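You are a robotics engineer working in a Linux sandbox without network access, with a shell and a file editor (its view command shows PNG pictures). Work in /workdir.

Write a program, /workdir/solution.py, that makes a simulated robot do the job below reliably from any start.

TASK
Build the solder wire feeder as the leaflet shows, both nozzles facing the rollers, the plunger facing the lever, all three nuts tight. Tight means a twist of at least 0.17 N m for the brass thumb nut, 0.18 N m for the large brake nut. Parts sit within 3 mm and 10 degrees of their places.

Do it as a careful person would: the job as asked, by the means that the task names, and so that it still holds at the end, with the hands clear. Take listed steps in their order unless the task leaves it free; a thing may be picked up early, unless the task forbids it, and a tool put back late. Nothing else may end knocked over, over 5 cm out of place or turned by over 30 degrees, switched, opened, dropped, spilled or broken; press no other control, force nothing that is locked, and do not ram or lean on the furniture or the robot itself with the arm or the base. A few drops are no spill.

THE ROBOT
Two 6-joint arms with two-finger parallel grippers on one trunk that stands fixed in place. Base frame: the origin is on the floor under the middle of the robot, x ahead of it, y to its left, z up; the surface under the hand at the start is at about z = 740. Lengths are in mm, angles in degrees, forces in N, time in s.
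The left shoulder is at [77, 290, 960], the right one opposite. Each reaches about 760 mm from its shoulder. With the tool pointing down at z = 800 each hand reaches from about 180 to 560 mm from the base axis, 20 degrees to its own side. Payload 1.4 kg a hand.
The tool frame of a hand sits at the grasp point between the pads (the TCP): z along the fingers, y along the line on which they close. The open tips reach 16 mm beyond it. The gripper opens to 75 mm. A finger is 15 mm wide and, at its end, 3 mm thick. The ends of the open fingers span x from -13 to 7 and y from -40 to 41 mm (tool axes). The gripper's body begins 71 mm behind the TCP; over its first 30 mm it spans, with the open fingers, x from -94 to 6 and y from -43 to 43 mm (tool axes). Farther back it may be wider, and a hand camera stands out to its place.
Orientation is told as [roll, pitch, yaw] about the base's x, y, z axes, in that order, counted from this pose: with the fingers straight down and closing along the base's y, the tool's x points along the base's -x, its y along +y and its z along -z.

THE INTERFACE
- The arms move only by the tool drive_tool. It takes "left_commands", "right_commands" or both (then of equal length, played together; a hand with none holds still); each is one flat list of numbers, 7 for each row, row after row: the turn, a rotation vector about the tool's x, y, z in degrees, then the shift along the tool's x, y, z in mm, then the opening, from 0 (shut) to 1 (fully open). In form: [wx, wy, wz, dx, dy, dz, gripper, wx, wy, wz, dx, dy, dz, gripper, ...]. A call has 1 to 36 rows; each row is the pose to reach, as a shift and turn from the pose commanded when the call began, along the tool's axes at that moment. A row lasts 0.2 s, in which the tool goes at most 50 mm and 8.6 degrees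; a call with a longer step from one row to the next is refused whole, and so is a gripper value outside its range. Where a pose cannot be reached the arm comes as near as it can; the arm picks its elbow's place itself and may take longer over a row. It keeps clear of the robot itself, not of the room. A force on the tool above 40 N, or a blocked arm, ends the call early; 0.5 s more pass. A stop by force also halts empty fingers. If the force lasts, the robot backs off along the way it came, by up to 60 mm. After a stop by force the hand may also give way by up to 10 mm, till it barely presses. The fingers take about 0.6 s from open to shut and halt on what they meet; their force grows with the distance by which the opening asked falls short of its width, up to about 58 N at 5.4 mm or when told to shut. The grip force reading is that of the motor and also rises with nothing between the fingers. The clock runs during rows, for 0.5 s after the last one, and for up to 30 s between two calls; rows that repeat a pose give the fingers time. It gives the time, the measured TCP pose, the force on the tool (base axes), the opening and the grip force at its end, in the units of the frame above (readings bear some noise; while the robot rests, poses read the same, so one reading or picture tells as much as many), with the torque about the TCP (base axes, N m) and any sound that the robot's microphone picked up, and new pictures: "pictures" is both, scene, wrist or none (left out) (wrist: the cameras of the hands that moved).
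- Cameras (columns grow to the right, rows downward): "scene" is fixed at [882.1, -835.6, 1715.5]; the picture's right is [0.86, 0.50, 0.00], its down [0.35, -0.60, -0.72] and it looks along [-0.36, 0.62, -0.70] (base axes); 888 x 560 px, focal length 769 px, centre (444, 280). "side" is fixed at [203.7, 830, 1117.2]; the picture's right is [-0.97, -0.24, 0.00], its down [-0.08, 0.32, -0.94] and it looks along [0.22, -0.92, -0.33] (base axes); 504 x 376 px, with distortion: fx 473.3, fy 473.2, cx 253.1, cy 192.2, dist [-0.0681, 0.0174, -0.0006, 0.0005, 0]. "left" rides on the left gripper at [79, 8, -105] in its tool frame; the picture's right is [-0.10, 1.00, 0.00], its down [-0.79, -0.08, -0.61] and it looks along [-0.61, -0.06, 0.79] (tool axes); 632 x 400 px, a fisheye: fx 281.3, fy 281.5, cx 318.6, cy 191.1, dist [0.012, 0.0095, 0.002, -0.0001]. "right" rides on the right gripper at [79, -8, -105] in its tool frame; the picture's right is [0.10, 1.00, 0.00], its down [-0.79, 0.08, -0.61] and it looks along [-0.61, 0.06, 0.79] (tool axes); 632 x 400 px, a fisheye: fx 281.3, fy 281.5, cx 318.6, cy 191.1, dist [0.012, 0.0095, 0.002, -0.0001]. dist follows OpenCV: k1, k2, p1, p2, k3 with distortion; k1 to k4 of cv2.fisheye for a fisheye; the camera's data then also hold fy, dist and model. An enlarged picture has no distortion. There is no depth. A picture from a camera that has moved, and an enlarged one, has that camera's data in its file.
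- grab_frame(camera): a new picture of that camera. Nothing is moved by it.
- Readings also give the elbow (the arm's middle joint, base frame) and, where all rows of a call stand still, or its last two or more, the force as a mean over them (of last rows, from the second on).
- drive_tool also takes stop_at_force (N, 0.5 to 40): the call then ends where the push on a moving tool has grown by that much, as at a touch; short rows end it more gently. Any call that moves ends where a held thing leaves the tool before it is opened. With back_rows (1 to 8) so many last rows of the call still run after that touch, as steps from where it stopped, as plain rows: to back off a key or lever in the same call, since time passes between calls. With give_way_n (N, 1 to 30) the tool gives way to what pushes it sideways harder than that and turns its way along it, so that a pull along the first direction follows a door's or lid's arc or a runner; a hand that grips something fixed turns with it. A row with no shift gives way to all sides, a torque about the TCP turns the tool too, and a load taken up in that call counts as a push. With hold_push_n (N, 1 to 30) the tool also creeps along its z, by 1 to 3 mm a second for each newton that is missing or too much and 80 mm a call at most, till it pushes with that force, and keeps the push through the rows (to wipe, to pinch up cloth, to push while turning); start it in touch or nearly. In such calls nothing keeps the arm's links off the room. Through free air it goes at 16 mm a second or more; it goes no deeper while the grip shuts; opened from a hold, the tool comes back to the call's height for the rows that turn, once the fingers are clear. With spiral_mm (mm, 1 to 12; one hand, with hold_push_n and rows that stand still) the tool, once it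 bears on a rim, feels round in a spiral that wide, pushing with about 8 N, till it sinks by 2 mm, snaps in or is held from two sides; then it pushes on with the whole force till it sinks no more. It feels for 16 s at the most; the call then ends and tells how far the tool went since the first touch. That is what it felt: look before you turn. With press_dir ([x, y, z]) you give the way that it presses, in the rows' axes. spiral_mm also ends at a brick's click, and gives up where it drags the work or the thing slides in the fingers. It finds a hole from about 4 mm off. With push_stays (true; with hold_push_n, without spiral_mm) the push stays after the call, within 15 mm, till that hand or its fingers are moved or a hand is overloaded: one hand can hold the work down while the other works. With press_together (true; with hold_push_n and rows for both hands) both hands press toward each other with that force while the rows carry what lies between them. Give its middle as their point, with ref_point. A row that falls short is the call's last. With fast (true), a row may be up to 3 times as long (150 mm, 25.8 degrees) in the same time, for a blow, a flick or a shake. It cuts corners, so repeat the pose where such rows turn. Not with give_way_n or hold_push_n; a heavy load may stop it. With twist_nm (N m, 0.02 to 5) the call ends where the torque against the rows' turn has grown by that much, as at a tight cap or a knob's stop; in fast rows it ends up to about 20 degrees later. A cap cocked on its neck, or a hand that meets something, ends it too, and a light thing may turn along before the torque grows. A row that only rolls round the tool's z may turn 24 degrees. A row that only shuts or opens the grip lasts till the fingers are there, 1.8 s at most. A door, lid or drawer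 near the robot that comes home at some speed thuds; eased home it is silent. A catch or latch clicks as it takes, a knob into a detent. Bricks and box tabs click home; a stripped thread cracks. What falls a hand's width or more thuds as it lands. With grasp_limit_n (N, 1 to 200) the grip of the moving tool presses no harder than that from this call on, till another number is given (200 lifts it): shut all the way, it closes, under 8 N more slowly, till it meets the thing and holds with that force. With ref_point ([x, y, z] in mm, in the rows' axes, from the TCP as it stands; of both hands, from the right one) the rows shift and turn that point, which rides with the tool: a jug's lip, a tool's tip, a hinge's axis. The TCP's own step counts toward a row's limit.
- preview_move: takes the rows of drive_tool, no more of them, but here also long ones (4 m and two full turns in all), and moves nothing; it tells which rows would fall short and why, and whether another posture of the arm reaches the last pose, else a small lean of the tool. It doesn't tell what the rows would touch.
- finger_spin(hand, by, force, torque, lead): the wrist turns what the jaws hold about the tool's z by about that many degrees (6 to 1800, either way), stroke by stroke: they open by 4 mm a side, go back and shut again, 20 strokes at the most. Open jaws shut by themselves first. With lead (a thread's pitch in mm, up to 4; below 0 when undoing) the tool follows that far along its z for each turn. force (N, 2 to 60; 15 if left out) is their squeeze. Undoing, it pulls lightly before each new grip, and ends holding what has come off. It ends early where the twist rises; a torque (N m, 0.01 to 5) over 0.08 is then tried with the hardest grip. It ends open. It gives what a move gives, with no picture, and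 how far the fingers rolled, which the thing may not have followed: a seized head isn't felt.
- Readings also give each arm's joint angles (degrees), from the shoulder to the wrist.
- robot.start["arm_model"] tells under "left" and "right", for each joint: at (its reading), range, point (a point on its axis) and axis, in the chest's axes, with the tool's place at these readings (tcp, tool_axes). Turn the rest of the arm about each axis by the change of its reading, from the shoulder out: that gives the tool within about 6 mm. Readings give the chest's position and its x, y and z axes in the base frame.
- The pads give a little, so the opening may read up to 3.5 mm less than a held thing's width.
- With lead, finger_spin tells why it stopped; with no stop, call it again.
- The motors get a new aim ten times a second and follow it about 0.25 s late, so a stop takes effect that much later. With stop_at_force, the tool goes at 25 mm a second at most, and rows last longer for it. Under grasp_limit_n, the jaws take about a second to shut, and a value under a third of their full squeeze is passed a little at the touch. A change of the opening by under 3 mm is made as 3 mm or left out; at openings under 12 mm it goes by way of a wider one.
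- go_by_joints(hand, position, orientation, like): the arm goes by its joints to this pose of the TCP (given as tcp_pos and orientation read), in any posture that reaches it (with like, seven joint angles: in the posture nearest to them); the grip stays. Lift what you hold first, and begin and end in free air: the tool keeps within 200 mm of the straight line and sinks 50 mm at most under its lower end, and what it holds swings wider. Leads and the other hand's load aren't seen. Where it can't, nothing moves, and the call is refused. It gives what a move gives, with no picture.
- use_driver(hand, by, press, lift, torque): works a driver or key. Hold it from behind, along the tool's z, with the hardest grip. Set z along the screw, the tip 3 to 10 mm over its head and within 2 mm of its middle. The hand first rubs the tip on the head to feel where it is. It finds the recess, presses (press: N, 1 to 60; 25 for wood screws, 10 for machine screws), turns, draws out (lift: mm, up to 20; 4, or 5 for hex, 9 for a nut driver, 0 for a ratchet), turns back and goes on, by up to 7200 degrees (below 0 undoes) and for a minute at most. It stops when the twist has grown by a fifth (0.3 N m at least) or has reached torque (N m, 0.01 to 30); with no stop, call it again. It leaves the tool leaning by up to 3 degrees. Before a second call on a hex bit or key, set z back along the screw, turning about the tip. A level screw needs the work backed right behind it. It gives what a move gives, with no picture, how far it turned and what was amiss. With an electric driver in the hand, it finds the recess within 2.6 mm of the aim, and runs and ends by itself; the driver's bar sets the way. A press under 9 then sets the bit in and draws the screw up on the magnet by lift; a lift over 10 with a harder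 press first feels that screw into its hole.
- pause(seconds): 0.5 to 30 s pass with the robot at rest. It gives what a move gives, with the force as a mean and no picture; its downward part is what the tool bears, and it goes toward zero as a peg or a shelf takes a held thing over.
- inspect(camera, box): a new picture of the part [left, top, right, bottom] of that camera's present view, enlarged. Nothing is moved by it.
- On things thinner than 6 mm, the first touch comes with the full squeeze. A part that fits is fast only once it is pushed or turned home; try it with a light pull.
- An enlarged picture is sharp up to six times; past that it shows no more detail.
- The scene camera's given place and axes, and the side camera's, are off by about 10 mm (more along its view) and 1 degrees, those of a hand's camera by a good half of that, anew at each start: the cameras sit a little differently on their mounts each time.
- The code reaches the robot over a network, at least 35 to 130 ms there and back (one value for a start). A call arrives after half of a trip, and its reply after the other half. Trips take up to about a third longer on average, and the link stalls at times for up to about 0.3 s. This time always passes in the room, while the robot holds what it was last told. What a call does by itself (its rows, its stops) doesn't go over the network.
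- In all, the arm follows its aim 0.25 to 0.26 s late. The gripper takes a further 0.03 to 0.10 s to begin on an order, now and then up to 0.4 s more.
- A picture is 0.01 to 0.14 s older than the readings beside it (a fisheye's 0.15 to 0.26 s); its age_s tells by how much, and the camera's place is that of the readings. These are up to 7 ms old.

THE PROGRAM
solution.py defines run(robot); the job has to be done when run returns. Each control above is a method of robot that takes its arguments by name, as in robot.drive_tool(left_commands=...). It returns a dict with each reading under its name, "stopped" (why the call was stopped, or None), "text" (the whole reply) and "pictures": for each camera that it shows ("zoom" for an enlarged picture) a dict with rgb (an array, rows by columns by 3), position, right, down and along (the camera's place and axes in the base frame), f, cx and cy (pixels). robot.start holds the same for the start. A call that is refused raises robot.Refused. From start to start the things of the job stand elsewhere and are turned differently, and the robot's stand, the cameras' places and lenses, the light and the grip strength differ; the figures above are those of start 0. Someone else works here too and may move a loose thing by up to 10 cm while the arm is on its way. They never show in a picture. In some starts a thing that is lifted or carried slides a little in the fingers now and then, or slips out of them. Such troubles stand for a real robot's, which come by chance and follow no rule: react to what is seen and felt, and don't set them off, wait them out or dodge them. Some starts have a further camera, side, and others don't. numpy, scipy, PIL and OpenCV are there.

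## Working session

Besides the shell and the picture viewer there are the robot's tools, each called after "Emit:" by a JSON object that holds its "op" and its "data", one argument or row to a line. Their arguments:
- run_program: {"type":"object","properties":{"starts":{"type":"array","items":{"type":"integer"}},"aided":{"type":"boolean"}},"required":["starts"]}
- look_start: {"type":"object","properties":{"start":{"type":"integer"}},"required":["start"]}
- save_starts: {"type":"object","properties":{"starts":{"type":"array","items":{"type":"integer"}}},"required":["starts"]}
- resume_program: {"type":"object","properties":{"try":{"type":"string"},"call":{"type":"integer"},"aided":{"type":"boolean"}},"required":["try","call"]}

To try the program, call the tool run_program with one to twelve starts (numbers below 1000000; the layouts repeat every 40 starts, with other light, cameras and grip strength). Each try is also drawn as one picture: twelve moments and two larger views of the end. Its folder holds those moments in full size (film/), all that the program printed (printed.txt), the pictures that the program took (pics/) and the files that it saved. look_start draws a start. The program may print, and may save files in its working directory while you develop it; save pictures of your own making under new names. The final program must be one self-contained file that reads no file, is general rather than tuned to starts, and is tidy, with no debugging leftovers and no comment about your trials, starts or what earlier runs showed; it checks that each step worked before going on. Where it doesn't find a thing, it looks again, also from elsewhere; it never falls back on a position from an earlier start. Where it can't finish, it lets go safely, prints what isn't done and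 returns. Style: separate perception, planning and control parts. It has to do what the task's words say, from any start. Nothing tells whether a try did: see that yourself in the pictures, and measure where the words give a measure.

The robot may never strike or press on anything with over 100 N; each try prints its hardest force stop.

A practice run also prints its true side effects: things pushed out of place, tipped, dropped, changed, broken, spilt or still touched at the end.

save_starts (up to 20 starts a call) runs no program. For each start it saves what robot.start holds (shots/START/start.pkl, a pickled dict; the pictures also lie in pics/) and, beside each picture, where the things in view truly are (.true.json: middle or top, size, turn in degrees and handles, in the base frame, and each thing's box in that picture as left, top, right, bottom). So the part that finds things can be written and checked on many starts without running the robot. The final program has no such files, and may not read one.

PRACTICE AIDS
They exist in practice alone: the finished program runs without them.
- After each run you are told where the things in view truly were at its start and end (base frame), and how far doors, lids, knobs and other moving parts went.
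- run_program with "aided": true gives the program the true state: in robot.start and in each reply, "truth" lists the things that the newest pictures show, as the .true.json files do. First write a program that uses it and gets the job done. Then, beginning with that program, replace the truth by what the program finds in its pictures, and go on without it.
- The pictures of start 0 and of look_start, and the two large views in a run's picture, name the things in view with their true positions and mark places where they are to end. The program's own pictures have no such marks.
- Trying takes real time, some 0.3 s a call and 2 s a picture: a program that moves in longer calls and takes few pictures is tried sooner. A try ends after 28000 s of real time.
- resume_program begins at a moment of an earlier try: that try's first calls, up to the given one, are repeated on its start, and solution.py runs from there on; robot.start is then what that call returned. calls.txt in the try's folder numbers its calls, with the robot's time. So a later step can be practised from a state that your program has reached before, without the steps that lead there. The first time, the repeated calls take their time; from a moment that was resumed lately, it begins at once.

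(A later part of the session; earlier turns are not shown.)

```bash
cd /workdir; ls; ls runs | tail -5; wc -l src/*.py dev/hook.py; cat src/h_skills.py
```

```text
dev
pics
runs
shots
solution.py
src
start0
017_start0
017_start1
018_start0
019_start0
020_start0
  200 src/a_geometry.py
  138 src/b_models.py
   67 src/c_kinematics.py
  231 src/d_edges.py
  183 src/e_world.py
  277 src/f_planning.py
  165 src/g_arm.py
  300 src/h_skills.py
  116 dev/hook.py
 1677 total
# =============================================================================
# Control: the job
# =============================================================================

FRESH_GRASP = (1.2, 0.5, 1.2, 1, 1.5, 2)
SAME_GRASP = (0.4, 0.3, 0.4, 0.1, 0.15, 0.1)
LIGHT_GRIP, FULL_GRIP = 25, 200
TIGHT = 0.45


def upright(pose):
    return shift(*pose[:3, 3]) @ rot_z(yaw_of(pose))


class Fitter:
    def __init__(self, robot):
        self.arms = [Arm(robot, "left"), Arm(robot, "right")]
        self.world = World(self.arms)
        self.parked = set()

    def use(self, arm):
        """Clear the way for one arm."""
        for other in set(self.arms) - self.parked - {arm}:
            other.travel(park_pose(other), rest=0)
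        self.parked = set(self.arms) - {arm}

    # ----- finding things

    def view(self, arm, point, distance, turn=0.0):
        self.use(arm)
        arm.travel(view_pose(arm, np.array([*point[:2], COVER_RESTS]), distance, turn), jaws=arm.FULL_OPENING)

    def look_around(self, arm, wanted):
        picture = arm.look(np.array([(-0.55, -0.3, 1), (0.55, -0.3, 1)]))
        self.world.discover(arm, picture, [thing for thing in wanted if not thing.known])
        self.world.map_ground(arm, picture)

    def search(self, thing, near):
        """Look for a thing from one place after another, beginning near a point."""
        points = [near[:2], *itertools.product((330, 480, 620), (-400, -200, 0, 200, 400))]
        for point in sorted(points, key=lambda p: norm(np.subtract(p, near[:2]))):
            for turn in (0, 45):
                if thing.known:
                    return
                arm = self.arms[0 if point[1] >= 0 else 1]
                self.view(arm, point, 360, turn * arm.side)
                self.look_around(arm, [thing])
        if not thing.known:
            raise Setback(f"the {thing.kind.name} is nowhere to be seen")

    def survey(self):
        world = self.world
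        for arm, tray in zip(self.arms, world.trays):
            middle = world.pose(world.housing)[:2, 3] if world.housing.known else (400, 0)
            self.view(arm, middle, 380)
            calibrated = world.sight_fingers(arm)
            self.look_around(arm, [world.housing]) if not world.housing.known else world.sight(arm, world.housing)
            self.search(world.housing, middle)
            for turn in (-65, 65):
                self.view(arm, world.pose(world.housing)[:2, 3], 270, turn * arm.side)
                calibrated = calibrated or world.sight_fingers(arm)
                world.sight(arm, world.housing)
            self.view(arm, (350, 130 * arm.side), 380)
            self.look_around(arm, [])
            self.view(arm, (490, 320 * arm.side), 400)
            self.look_around(arm, [tray])
            if tray.known:
                self.view(arm, world.pose(tray)[:2, 3], 340)
            self.look_around(arm, [tray] + [part for part in world.parts if part.kind is not COVER])
        for part in world.parts:
            self.search(part, (600, 0))

    # ----- carrying

    def find_again(self, arm, thing, expected):
        """A part's pose as the arm sees it now, if it still lies where the plan has it."""
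        seen = self.world.sight(arm, thing)
        if seen is None:
            thing.known = False
            raise Setback(f"the {thing.kind.name} is not where it was")
        seen = alike(upright(seen), expected, thing.kind)
        if norm(to_twist(inv(expected) @ seen)) > 14:
            raise Setback(f"the {thing.kind.name} has been moved")
        return seen

    def reach_down(self, arm, goal):
        if arm.glide(shift(z=max((arm.tool - goal)[2, 3] - 8, 0)) @ goal, goal, pace=5, stop_at_force=14):
            if (arm.tool - goal)[2, 3] > 3:
                raise Setback("the fingers met something on their way down")

    def pull(self, pull, thing):
        arm, expected = pull.arm, self.world.pose(thing)
        self.use(arm)
        arm.travel(shift(z=22) @ pull.start, jaws=0)
        offset = shift(*(self.find_again(arm, thing, expected) - expected)[:3, 3])
        self.reach_down(arm, offset @ pull.start)
        arm.glide(offset @ pull.end, pace=2, free=False, stop_at_force=15)
        self.world.put(thing, pull.outcome, 4, 1, 6)
        arm.glide(shift(z=30) @ arm.tool)
        self.find_again(arm, thing, pull.outcome)
        note("pulled", to_twist(inv(pull.outcome) @ self.world.pose(thing)))

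    def pick(self, leg, thing):
        arm, kind = leg.arm, thing.kind
        self.use(arm)
        clear = kind.shape.points[:, 2].max() - apply(leg.grip.tool, FINGERTIP)[2] + 18
        arm.travel(shift(z=clear) @ leg.start @ leg.grip.tool, jaws=leg.grip.width + 13)
        seen = self.find_again(arm, thing, leg.start)
        self.reach_down(arm, seen @ leg.grip.tool)
        note("reached", to_twist(inv(arm.tool) @ seen @ leg.grip.tool))
        seen = self.find_again(arm, thing, seen)
        note("seen", to_twist(inv(arm.tool) @ seen @ leg.grip.tool))
        arm.settle(seen @ leg.grip.tool, 1.6, 5)
        grasp = inv(arm.tool) @ seen
        arm.set_jaws(0, 3, grasp_limit_n=FULL_GRIP)
        note("closed", to_twist(grasp @ leg.grip.tool), arm.opening, arm.force)
        if abs(arm.opening + 1.3 - leg.grip.width) > 3:
            raise Setback(f"the fingers did not close on the {kind.name}")
        arm.held, arm.grasp = thing, shift(y=-(grasp @ leg.grip.tool)[1, 3]) @ grasp
        if arm.glide(shift(z=28) @ arm.tool) or not self.world.sight_held(arm, FRESH_GRASP):
            raise Setback(f"the {kind.name} did not come up in the fingers")
        note("grasp", to_twist(leg.grip.tool @ arm.grasp))

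    def let_go(self, arm, room=8):
        arm.set_jaws(arm.opening + room, 2)
        arm.held = None
        arm.glide(shift(z=30) @ arm.tool, pace=6)

    def set_down(self, arm, pose):
        arm.travel(shift(z=14) @ pose @ inv(arm.grasp))
        self.world.sight_held(arm, SAME_GRASP)
        stopped = arm.glide(shift(z=-2.5) @ pose @ inv(arm.grasp), pace=3, free=False, stop_at_force=8)
        note("set down", stopped, to_twist(inv(pose) @ arm.tool @ arm.grasp), arm.force)
        self.world.put(arm.held, pose, 2, 1, 2)
        self.let_go(arm, 12)

    # ----- fitting

    def sight_seat(self, leg, step):
        """The seat of the held part as the arm sees it now."""
        arm, world = leg.arm, self.world
        housing = world.sight(arm, world.housing)
        if housing is None:
            world.housing.known = False
            raise Setback("the housing is not where it was")
        if not world.sight_held(arm, SAME_GRASP):
            raise Setback(f"the {step.kind.name} is not in the fingers as it was")
        slide = to_twist(arm.grasp @ leg.grip.tool)
        if norm(slide[:3]) > 7 or norm(slide[3:]) > 15:
            raise Setback(f"the {step.kind.name} has slid in the fingers")
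        seat = alike(housing @ step.seat, leg.end, step.kind)
        note("seat", to_twist(inv(seat) @ arm.tool @ arm.grasp), "slide", slide)
        return seat

    def thread_on(self, leg, step):
        """Set the held part onto the tips of its pins, trying anew where it lands on top of them."""
        arm, (depth, enough) = leg.arm, (4.5, 1.2) if step.pitch else (6, 3)
        arm.travel(shift(z=step.entry + 8) @ leg.end @ inv(arm.grasp))
        for attempt in range(20):
            if attempt % 4 == 0:
                seat = self.sight_seat(leg, step)
            aside = apply(rot_z(137 * attempt), (np.clip(0.25 * (attempt - 3), 0, 1.6), 0, 0))
            tips = shift(*aside) @ shift(z=step.entry) @ seat @ inv(arm.grasp)
            arm.settle(shift(z=3) @ tips, 1.5, 2)
            arm.glide(shift(z=-depth) @ tips, pace=12, free=False)
            note("plunge", attempt, to_twist(inv(seat @ shift(z=step.entry)) @ arm.tool @ arm.grasp), arm.force)
            if (tips - arm.tool)[2, 3] > enough:
                return seat
            arm.glide(shift(z=3) @ tips)
        raise Setback(f"the {step.kind.name} does not go onto its place")

    def insert(self, leg, thing, step):
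        arm = leg.arm
        seat = self.thread_on(leg, step)
        if step.pitch:
            span = free_turn(arm, Terrain(self.world, thing), seat, inv(arm.grasp), leg.grip.width + 8)[1][0]
            self.turn(arm, seat @ shift(z=step.entry - 4), inv(arm.grasp), 0, min(span, 120), 8, free=False)
        else:
            for _ in range(3):
                stopped = arm.glide(shift(z=-2) @ seat @ inv(arm.grasp), pace=3, free=False, stop_at_force=10)
                note("down", bool(stopped), to_twist(inv(seat) @ arm.tool @ arm.grasp), arm.force)
                if (arm.tool @ arm.grasp - seat)[2, 3] < 1.5:
                    break
        self.let_go(arm)
        arm.set_jaws(60)
        self.check_seated(arm, thing, step, step.entry if step.pitch else 2.2)

    def check_seated(self, arm, thing, step, height):
        """See that a part is on its pins, no more than height above its seat."""
        thing.seat = step.seat
        seen = self.world.sight_seated(arm, thing, step.seat, step.entry + 1)
        if seen is None:
            thing.seat, thing.known = None, False
            raise Setback(f"the {step.kind.name} is not in its place")
        error = to_twist(inv(step.seat) @ alike(seen, step.seat, step.kind))
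        note("seated", error, "eye", apply(inv(self.world.pose(thing)), arm.camera[:3, 3]))
        if norm(error[:2]) > 3 or error[2] > height or norm(error[3:]) > 7:
            self.world.put(thing, self.world.pose(self.world.housing) @ seen, 1, 1, 2)
            raise Setback(f"the {step.kind.name} does not sit right")

    # ----- nuts

    def turn(self, arm, pose, tool, start, end, pace, **options):
        """Take the hand round a nut's axis, clockwise from one angle to another."""
        angles = np.linspace(start, end, int(abs(end - start) / pace) + 2)[1:]
        return arm.follow(arm.joints_for(pose @ rot_z(-angles) @ tool), fast=pace > 8, **options)

    def tighten(self, arm, pose, tool, span):
        """Turn on with a hard grip, little by little. Tells whether the twist got high enough."""
        arm.set_jaws(0, grasp_limit_n=FULL_GRIP)
        angle = 0
        while angle < min(span, 90):
            step = np.clip((TIGHT - arm.torque[2]) / 0.04, 3, 9)
            self.turn(arm, pose, tool, angle, angle + step, 5, free=False)
            angle += step
            note("tighten", angle, arm.torque, arm.force, arm.opening)
            if arm.torque[2] > TIGHT:
                return True
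        return False

    def screw_down(self, thing, step):
        stroke = plan_stroke(self.world, thing, step)
        arm, tool, wide = stroke.arm, stroke.grip.tool, stroke.grip.width + 12
        note("stroke", arm.name, stroke.span, 180 - tilt_of(tool))
        self.use(arm)
        arm.travel(shift(z=step.entry + 25) @ stroke.start @ tool, jaws=wide)
        housing = self.world.sight(arm, self.world.housing)
        seat = alike(housing @ step.seat, stroke.start, step.kind)
        height, snug = step.entry - 2, False
        self.reach_down(arm, shift(z=height) @ seat @ tool)
        while height > -3:
            pose = shift(z=max(height, 0)) @ seat
            arm.settle(pose @ tool, 2.2, 2)
            if snug or height < -1:
                if self.tighten(arm, pose, tool, stroke.span):
                    self.let_go(arm, 12)
                    return self.check_seated(arm, thing, step, 2.2)
                snug = False
            else:
                arm.set_jaws(0, grasp_limit_n=LIGHT_GRIP)
                snug = self.turn(arm, pose, tool, 0, stroke.span, 21, free=False, rest=0, twist_nm=0.15)
            turned = wrap(-yaw_of(inv(pose) @ arm.tool @ inv(tool)) - 120) + 120
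            note("turned", turned, height, bool(snug), arm.torque, arm.opening, (arm.tool - pose @ tool)[:3, 3])
            height -= step.pitch * max(turned, 30) / 360
            arm.set_jaws(wide)
            self.turn(arm, shift(z=max(height, 0)) @ seat, tool, turned, 0, 21)
        raise Setback(f"the {step.kind.name} does not get tight")

    # ----- the leaflet

    def recover(self, leg):
        """Empty the hands and lift them after a setback."""
        for arm in set(self.arms) - self.parked:
            thing = arm.held
            if thing and arm.opening > 2:
                self.set_down(arm, plan_put_back(self.world, leg, thing))
                continue
            if thing:
                self.world.put(thing, arm.tool @ arm.grasp, 1, 1, 1)
                thing.known = False
            self.let_go(arm)

    def fit(self, step):
        world, leg = self.world, None
        thing = next(part for part in world.parts if part.kind is step.kind and part.seat is None)
        for _ in range(10):
            try:
                for wanted in (world.housing, thing):
                    self.search(wanted, world.pose(wanted)[:2, 3])
                if thing.seat is None:
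                    terrain = Terrain(world, thing)
                    leg = plan_leg(world, terrain, thing, step, world.pose(thing))
                    pull = plan_pull(world, terrain, thing, step) if thing.kind is COVER else None
                    note("leg", leg, pull and (pull.arm.name, pull.cost, yaw_of(inv(world.pose(thing)) @ pull.outcome), pull.arm.joints_for(pull.start)))
                    if pull and not (leg and leg.cost < pull.cost):
                        self.pull(pull, thing)
                        continue
                    if leg is None:
                        thing.known = False
                        raise Setback(f"no hand can take the {thing.kind.name} where it lies")
                    self.pick(leg, thing)
                    if not leg.final:
                        self.set_down(leg.arm, leg.end)
                        continue
                    self.insert(leg, thing, step)
                if step.pitch:
                    self.screw_down(thing, step)
                return
            except Setback as setback:
                print(f"{setback}; trying again")
                self.recover(leg)
        raise Setback(f"the {thing.kind.name} could not be fitted")


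def run(robot):
    fitter = Fitter(robot)
    fitter.survey()
    for step in LEAFLET:
        fitter.fit(step)
    fitter.use(None)
```

```bash
cd /workdir; cat src/g_arm.py; cat dev/hook.py; cat dev/build.sh
```

```text
# =============================================================================
# Control: one arm
# =============================================================================

class Setback(Exception):
    """A step did not work out; it may when tried again."""


class Arm:
    """An arm with its hand camera. Poses here are true ones: the readings, corrected by what is known of their errors."""

    FULL_OPENING = 75.0
    SMALLEST_MOVE = np.array([0.04, 0.06, 0.1, 0.1, 0.1, 0.2])

    def __init__(self, robot, name):
        self.robot, self.name, self.side = robot, name, 1 if name == "left" else -1
        self.lens = robot.start["pictures"][name]
        self.errors = np.zeros(12)
        self.play = np.zeros(6)
        self.aim = self._read_pose(robot.start)
        self.aim_doubt = 1.0
        self.joints = inverse(self.side, self.aim)
        self.jaws = self.FULL_OPENING
        self.held = None
        self.grasp = np.eye(4)
        axes = np.transpose([self.lens[axis] for axis in ("right", "down", "along")])
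        self.given_mount = inv(self.aim) @ make_pose(axes, self.lens["position"])
        self._read(robot.start)

    # ----- readings

    def _read_pose(self, reply):
        turn = Rotation.from_euler("xyz", reply[f"{self.name}_orientation"], degrees=True)
        return make_pose(turn.as_matrix(), reply[f"{self.name}_tcp_pos"]) @ DOWN

    def _read(self, reply):
        self._pass_through(inverse(self.side, self._read_pose(reply)))
        self.opening = reply[f"{self.name}_opening"]
        self.force = np.array(reply[f"{self.name}_contact_force"])
        self.torque = np.array(reply[f"{self.name}_ft_torque"])

    def _pass_through(self, joints):
        self.play = np.clip(self.play + (joints - self.joints) / BACKLASH, -1, 1)
        self.joints = joints

    def tool_at(self, joints, errors=None):
        return forward(self.side, joints + sag(joints) + (self.errors if errors is None else errors)[:6])

    def camera_with(self, errors):
        return self.tool_at(self.joints - BACKLASH * self.play, errors) @ self.given_mount @ from_twist(errors[6:])

    @property
    def mount(self):
        return self.given_mount @ from_twist(self.errors[6:])

    @property
    def tool(self):
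        return self.tool_at(self.joints - BACKLASH * self.play)

    @property
    def camera(self):
        return self.tool @ self.mount

    def joints_for(self, tools):
        """The readings at which the tool truly has these poses."""
        joints = inverse(self.side, tools, self.errors[:6])
        return joints - sag(joints) - self.errors[:6]

    def room_at(self, tools):
        return joint_room(inverse(self.side, tools, self.errors[:6]) - self.errors[:6])

    # ----- camera

    def look(self, points, border=6):
        """An enlarged picture that takes in these points of the camera's frame."""
        lens = self.lens
        radius = np.maximum(norm(points[:, :2], axis=1), 1e-6)
        angle = np.arctan2(radius, points[:, 2])
        angle *= 1 + lens["dist"][0] * angle ** 2
        pixels = lens["f"] * points[:, :2] * (angle / radius)[:, None] + (lens["cx"], lens["cy"])
        rows, columns = np.shape(lens["rgb"])[:2]
        first, last = np.array([columns / 2 - 210, 0]), np.array([columns / 2 + 210, rows])
        low, high = np.clip([pixels.min(0) - border, pixels.max(0) + border], first, last)
        half = np.clip((high - low).max() / 2, 53, 170)
        middle = np.clip((low + high) / 2, first + half, last - half)
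        box = [float(v) for v in np.r_[middle - half, middle + half]]
        return Picture(self.robot.inspect(camera=self.name, box=box)["pictures"]["zoom"])

    # ----- motion

    def follow(self, path, jaws=None, rest=2, free=True, **options):
        """Drive through postures, one a row, leading each joint by its friction and backlash.

        free tells that the hand touches nothing on the way. Gives the reason for a stop, if there was one.
        """
        self.jaws = self.jaws if jaws is None else min(jaws, self.FULL_OPENING)
        motors, aims, play, links = [self.joints], [], self.play, self.joints - BACKLASH * self.play
        for joints in path:
            way = np.clip((joints - links) / self.SMALLEST_MOVE, -1, 1)
            play, links = np.where(np.abs(way) == 1, (way, joints), (play, links))
            motors.append(joints + BACKLASH * play)
            aims.append(forward(self.side, motors[-1] + FRICTION_LAG * way))
        most = 25 if options.get("fast") else 8.4
        aims = [row for a, b in zip([self.aim] + aims, aims) for row in between(a, b, 48, most)]
        self.aim_doubt += 0.1 + 0.1 * len(aims)
        for first in range(0, len(aims), 32):
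            line = [self.aim] + aims[first:first + 32]
            reply = self._drive(line[1:] + [aims[-1]] * rest * (first + 32 >= len(aims)), **options)
            if reply["stopped"]:
                self._read(reply)
                pose = self._read_pose(reply)
                self.aim = pose if "measured" in reply["stopped"] else nearest_on(line, pose)
                self.aim_doubt += 2
                return reply["stopped"]
        for joints in motors[:-1]:
            self._pass_through(joints)
        self._read(reply)
        if free and rest:
            self._trim_aim(self.joints - motors[-4:][0])
        return None

    def _trim_aim(self, moved):
        """The motors' aim wanders; what friction does not explain of their lag is put down to that."""
        aimed = inverse(self.side, self.aim)
        lag = aimed - self.joints
        lag -= np.where(np.abs(moved) > 0.15, FRICTION_LAG * np.sign(moved), np.clip(lag, -FRICTION_LAG, FRICTION_LAG))
        self.aim_doubt /= 1 + self.aim_doubt
        self.aim = forward(self.side, aimed - self.aim_doubt * lag)

    def _drive(self, aims, **stops):
        rows = np.c_[np.roll(to_twist(inv(self.aim) @ np.array(aims)), 3, axis=1),
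                     np.full(len(aims), self.jaws / self.FULL_OPENING)]
        reply = self.robot.drive_tool(**{f"{self.name}_commands": rows.ravel().tolist()}, **stops)
        self.aim = aims[-1]
        return reply

    def set_jaws(self, opening, rows=1, **options):
        self.jaws = min(opening, self.FULL_OPENING)
        self._read(self._drive([self.aim] * rows, **options))

    def glide(self, *goals, pace=8.0, **options):
        """Move the tool along straight lines, pace mm a row."""
        tools = [pose for a, b in zip([self.tool, *goals], goals) for pose in between(a, b, pace)]
        return self.follow(self.joints_for(np.array(tools)), **options)

    def settle(self, goal, tolerance, tries=3):
        """Correct the tool's place until it is near a goal."""
        for _ in range(tries):
            if norm((self.tool - goal)[:3, 3] * (1, 1, 0.7)) < tolerance:
                break
            self.glide(goal)

    def underside(self, tool):
        """Height of the lowest point of the fingers and of what they hold."""
        points = [FINGERTIP] if self.held is None else apply(self.grasp, self.held.kind.shape.points)
        return apply(tool, points)[:, 2].min()

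    def travel(self, goal, **options):
        """Go up, swing over and come down to a pose."""
        tool = self.tool
        up, over = (shift(z=max(CRUISE - self.underside(pose), 0)) @ pose for pose in (tool, goal))
        tools = between(tool, up, 18) + swing(self.side, up, over) + between(over, goal, 18) + [goal]
        stopped = self.follow(self.joints_for(np.array(tools)), **options)
        if stopped:
            raise Setback(f"the {self.name} arm was stopped on its way: {stopped}")


# ---------------------------------------------------------------- dev hook
import time as _time, pickle as _pickle, os as _os, traceback as _tb
np.set_printoptions(suppress=True, linewidth=220, precision=2)
_S = dict(calls=0, t=0.0, n=0, t0=_time.time(), log=None)


def note(*a):
    def f(x):
        if isinstance(x, Leg):
            t = x.end @ x.grip.tool
            return (f"{x.arm.name} w{x.grip.width} tilt{180 - tilt_of(t):.0f} tip{apply(x.grip.tool, FINGERTIP).round()} final={x.final} cost{x.cost:.2f} "
                    f"to{x.end[:3, 3].round()} q{x.arm.joints_for(x.start @ x.grip.tool).round()}->{x.arm.joints_for(t).round()}")
        return f"{x:.2f}" if isinstance(x, float) else str(x)
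    if _S['log'] is None:
        _S['log'] = open('log.txt', 'w')
    print(f"[{_S['calls']} {_S['t']:.0f}s {_time.time() - _S['t0']:.0f}r]", *map(f, a), file=_S['log'], flush=True)


class _Robot:
    def __init__(s, r):
        s.r, s.start, s.Refused = r, r.start, r.Refused

    def __getattr__(s, n):
        def call(**k):
            _S['calls'] += 1
            r = getattr(s.r, n)(**k)
            _S['t'] = r.get('t', _S['t'])
            if 't' in r:
                _S['last'] = r
            extra = [l for l in r.get('text', '').split('\n') if l and not l.startswith(('t:', 'left_', 'right_', 'chest', 'left joints', 'right joints'))]
            if extra and n not in ('inspect', 'grab_frame'):
                note('  TEXT', n, ' | '.join(extra)[:400])
            return r
        return call


_locate = locate


def locate(pictures, shape, guesses, doubt, blockers=(), tries=40, finalists=3):
    fit = _locate(pictures, shape, guesses, doubt, blockers, tries, finalists)
    name = next((k for k, v in globals().items() if isinstance(v, Kind) and v.shape is shape), 'other')
    import sys
    who = sys._getframe(1).f_code.co_name
    if who == '_confirm' and fit.support < 0.5:
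        return fit
    _S['n'] += 1
    pic = pictures[0]
    im = np.ascontiguousarray(pic.rgb[:, :, ::-1])
    o = Outline(pic, shape, fit.pose, blockers)
    if len(o):
        o.match(np.full(len(o), 1.2))
        for u, e, t in zip(o.pixels, o.misfit(fit.pose), o.trust):
            cv2.circle(im, tuple(np.round(u * 8).astype(int).tolist()), 7, (0, 255, 0) if abs(e) < 1 and t > .2 else (0, 0, 255), -1, cv2.LINE_AA, 3)
    _os.makedirs('fits', exist_ok=True)
    cv2.imwrite(f"fits/{_S['n']:03d}.jpg", im[::-1, ::-1])
    note(f"    fit#{_S['n']} {who} {name} s={fit.support:.2f} n={fit.count}")
    return fit


def _save(f, tag):
    w = f.world
    _pickle.dump(dict(state=w.state, cov=w.covariance, things=[{k: v for k, v in vars(t).items() if k != 'kind'} for t in w.things], rests=w.cover_rests, bare=w.bare,
                      arms=[{k: (w.things.index(v) if isinstance(v, Thing) else v) for k, v in vars(a).items() if k not in ('robot', 'errors')} for a in f.arms],
                      parked=[a in f.parked for a in f.arms]), open(f'ck{_S["calls"]}.pkl', 'wb'))
    note('=====', tag, 'checkpoint', _S['calls'])


def _load(robot, path):
    d = _pickle.load(open(path, 'rb'))
    robot.start = dict(robot.start, pictures={a['name']: a['lens'] for a in d['arms']})
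    for a in d['arms']:
        n = a['name']
        for k, v in ((n + '_orientation', [0, 0, 0]), (n + '_tcp_pos', [300, 0, 900]), (n + '_opening', 0), (n + '_contact_force', [0] * 3), (n + '_ft_torque', [0] * 3), (n + '_finger_force', 0)):
            robot.start.setdefault(k, v)
    f = Fitter(robot)
    w = f.world
    w.state[:] = d['state']
    w.covariance, w.cover_rests, w.bare = d['cov'], d['rests'], d['bare']
    for t, v in zip(w.things, d['things']):
        vars(t).update(v)
    for a, v in zip(f.arms, d['arms']):
        vars(a).update(v)
        a.held = None if v['held'] is None else w.things[v['held']]
    f.parked = {a for a, p in zip(f.arms, d['parked']) if p}
    _S['calls'] = int(path.split('ck')[-1][:-4])
    return f


_fit = Fitter.fit


def _fit_step(self, step):
    _save(self, f'step {LEAFLET.index(step)} {step.kind.name}')
    return _fit(self, step)


Fitter.fit = _fit_step
_run, _print = run, print


def print(*a, **k):
    if 'file' not in k:
        note('PRINT', *a)
    _print(*a, **k)


def run(robot):
    try:
        (experiment if 'experiment' in globals() else _run)(_Robot(robot))
    except Exception:
        note(_tb.format_exc())
        raise
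    note('END')
#!/bin/bash
# build.sh [final | experiment.py]
cd /workdir
python3 - "$@" <<'PY'
import sys,glob,re
s='\n\n'.join(open(f).read() for f in sorted(glob.glob('src/*.py')))
if sys.argv[1:]==['final']: s=re.sub(r'(?m)^ *note\(.*\n','',s)
else: s+=open('dev/hook.py').read()+''.join('\n\n'+open(f).read() for f in sys.argv[1:])
open('solution.py','w').write(s); exec(compile(s,'solution.py','exec'),{'__name__':'__main__'}); print('built',len(s.split('\n')),'lines')
PY
```

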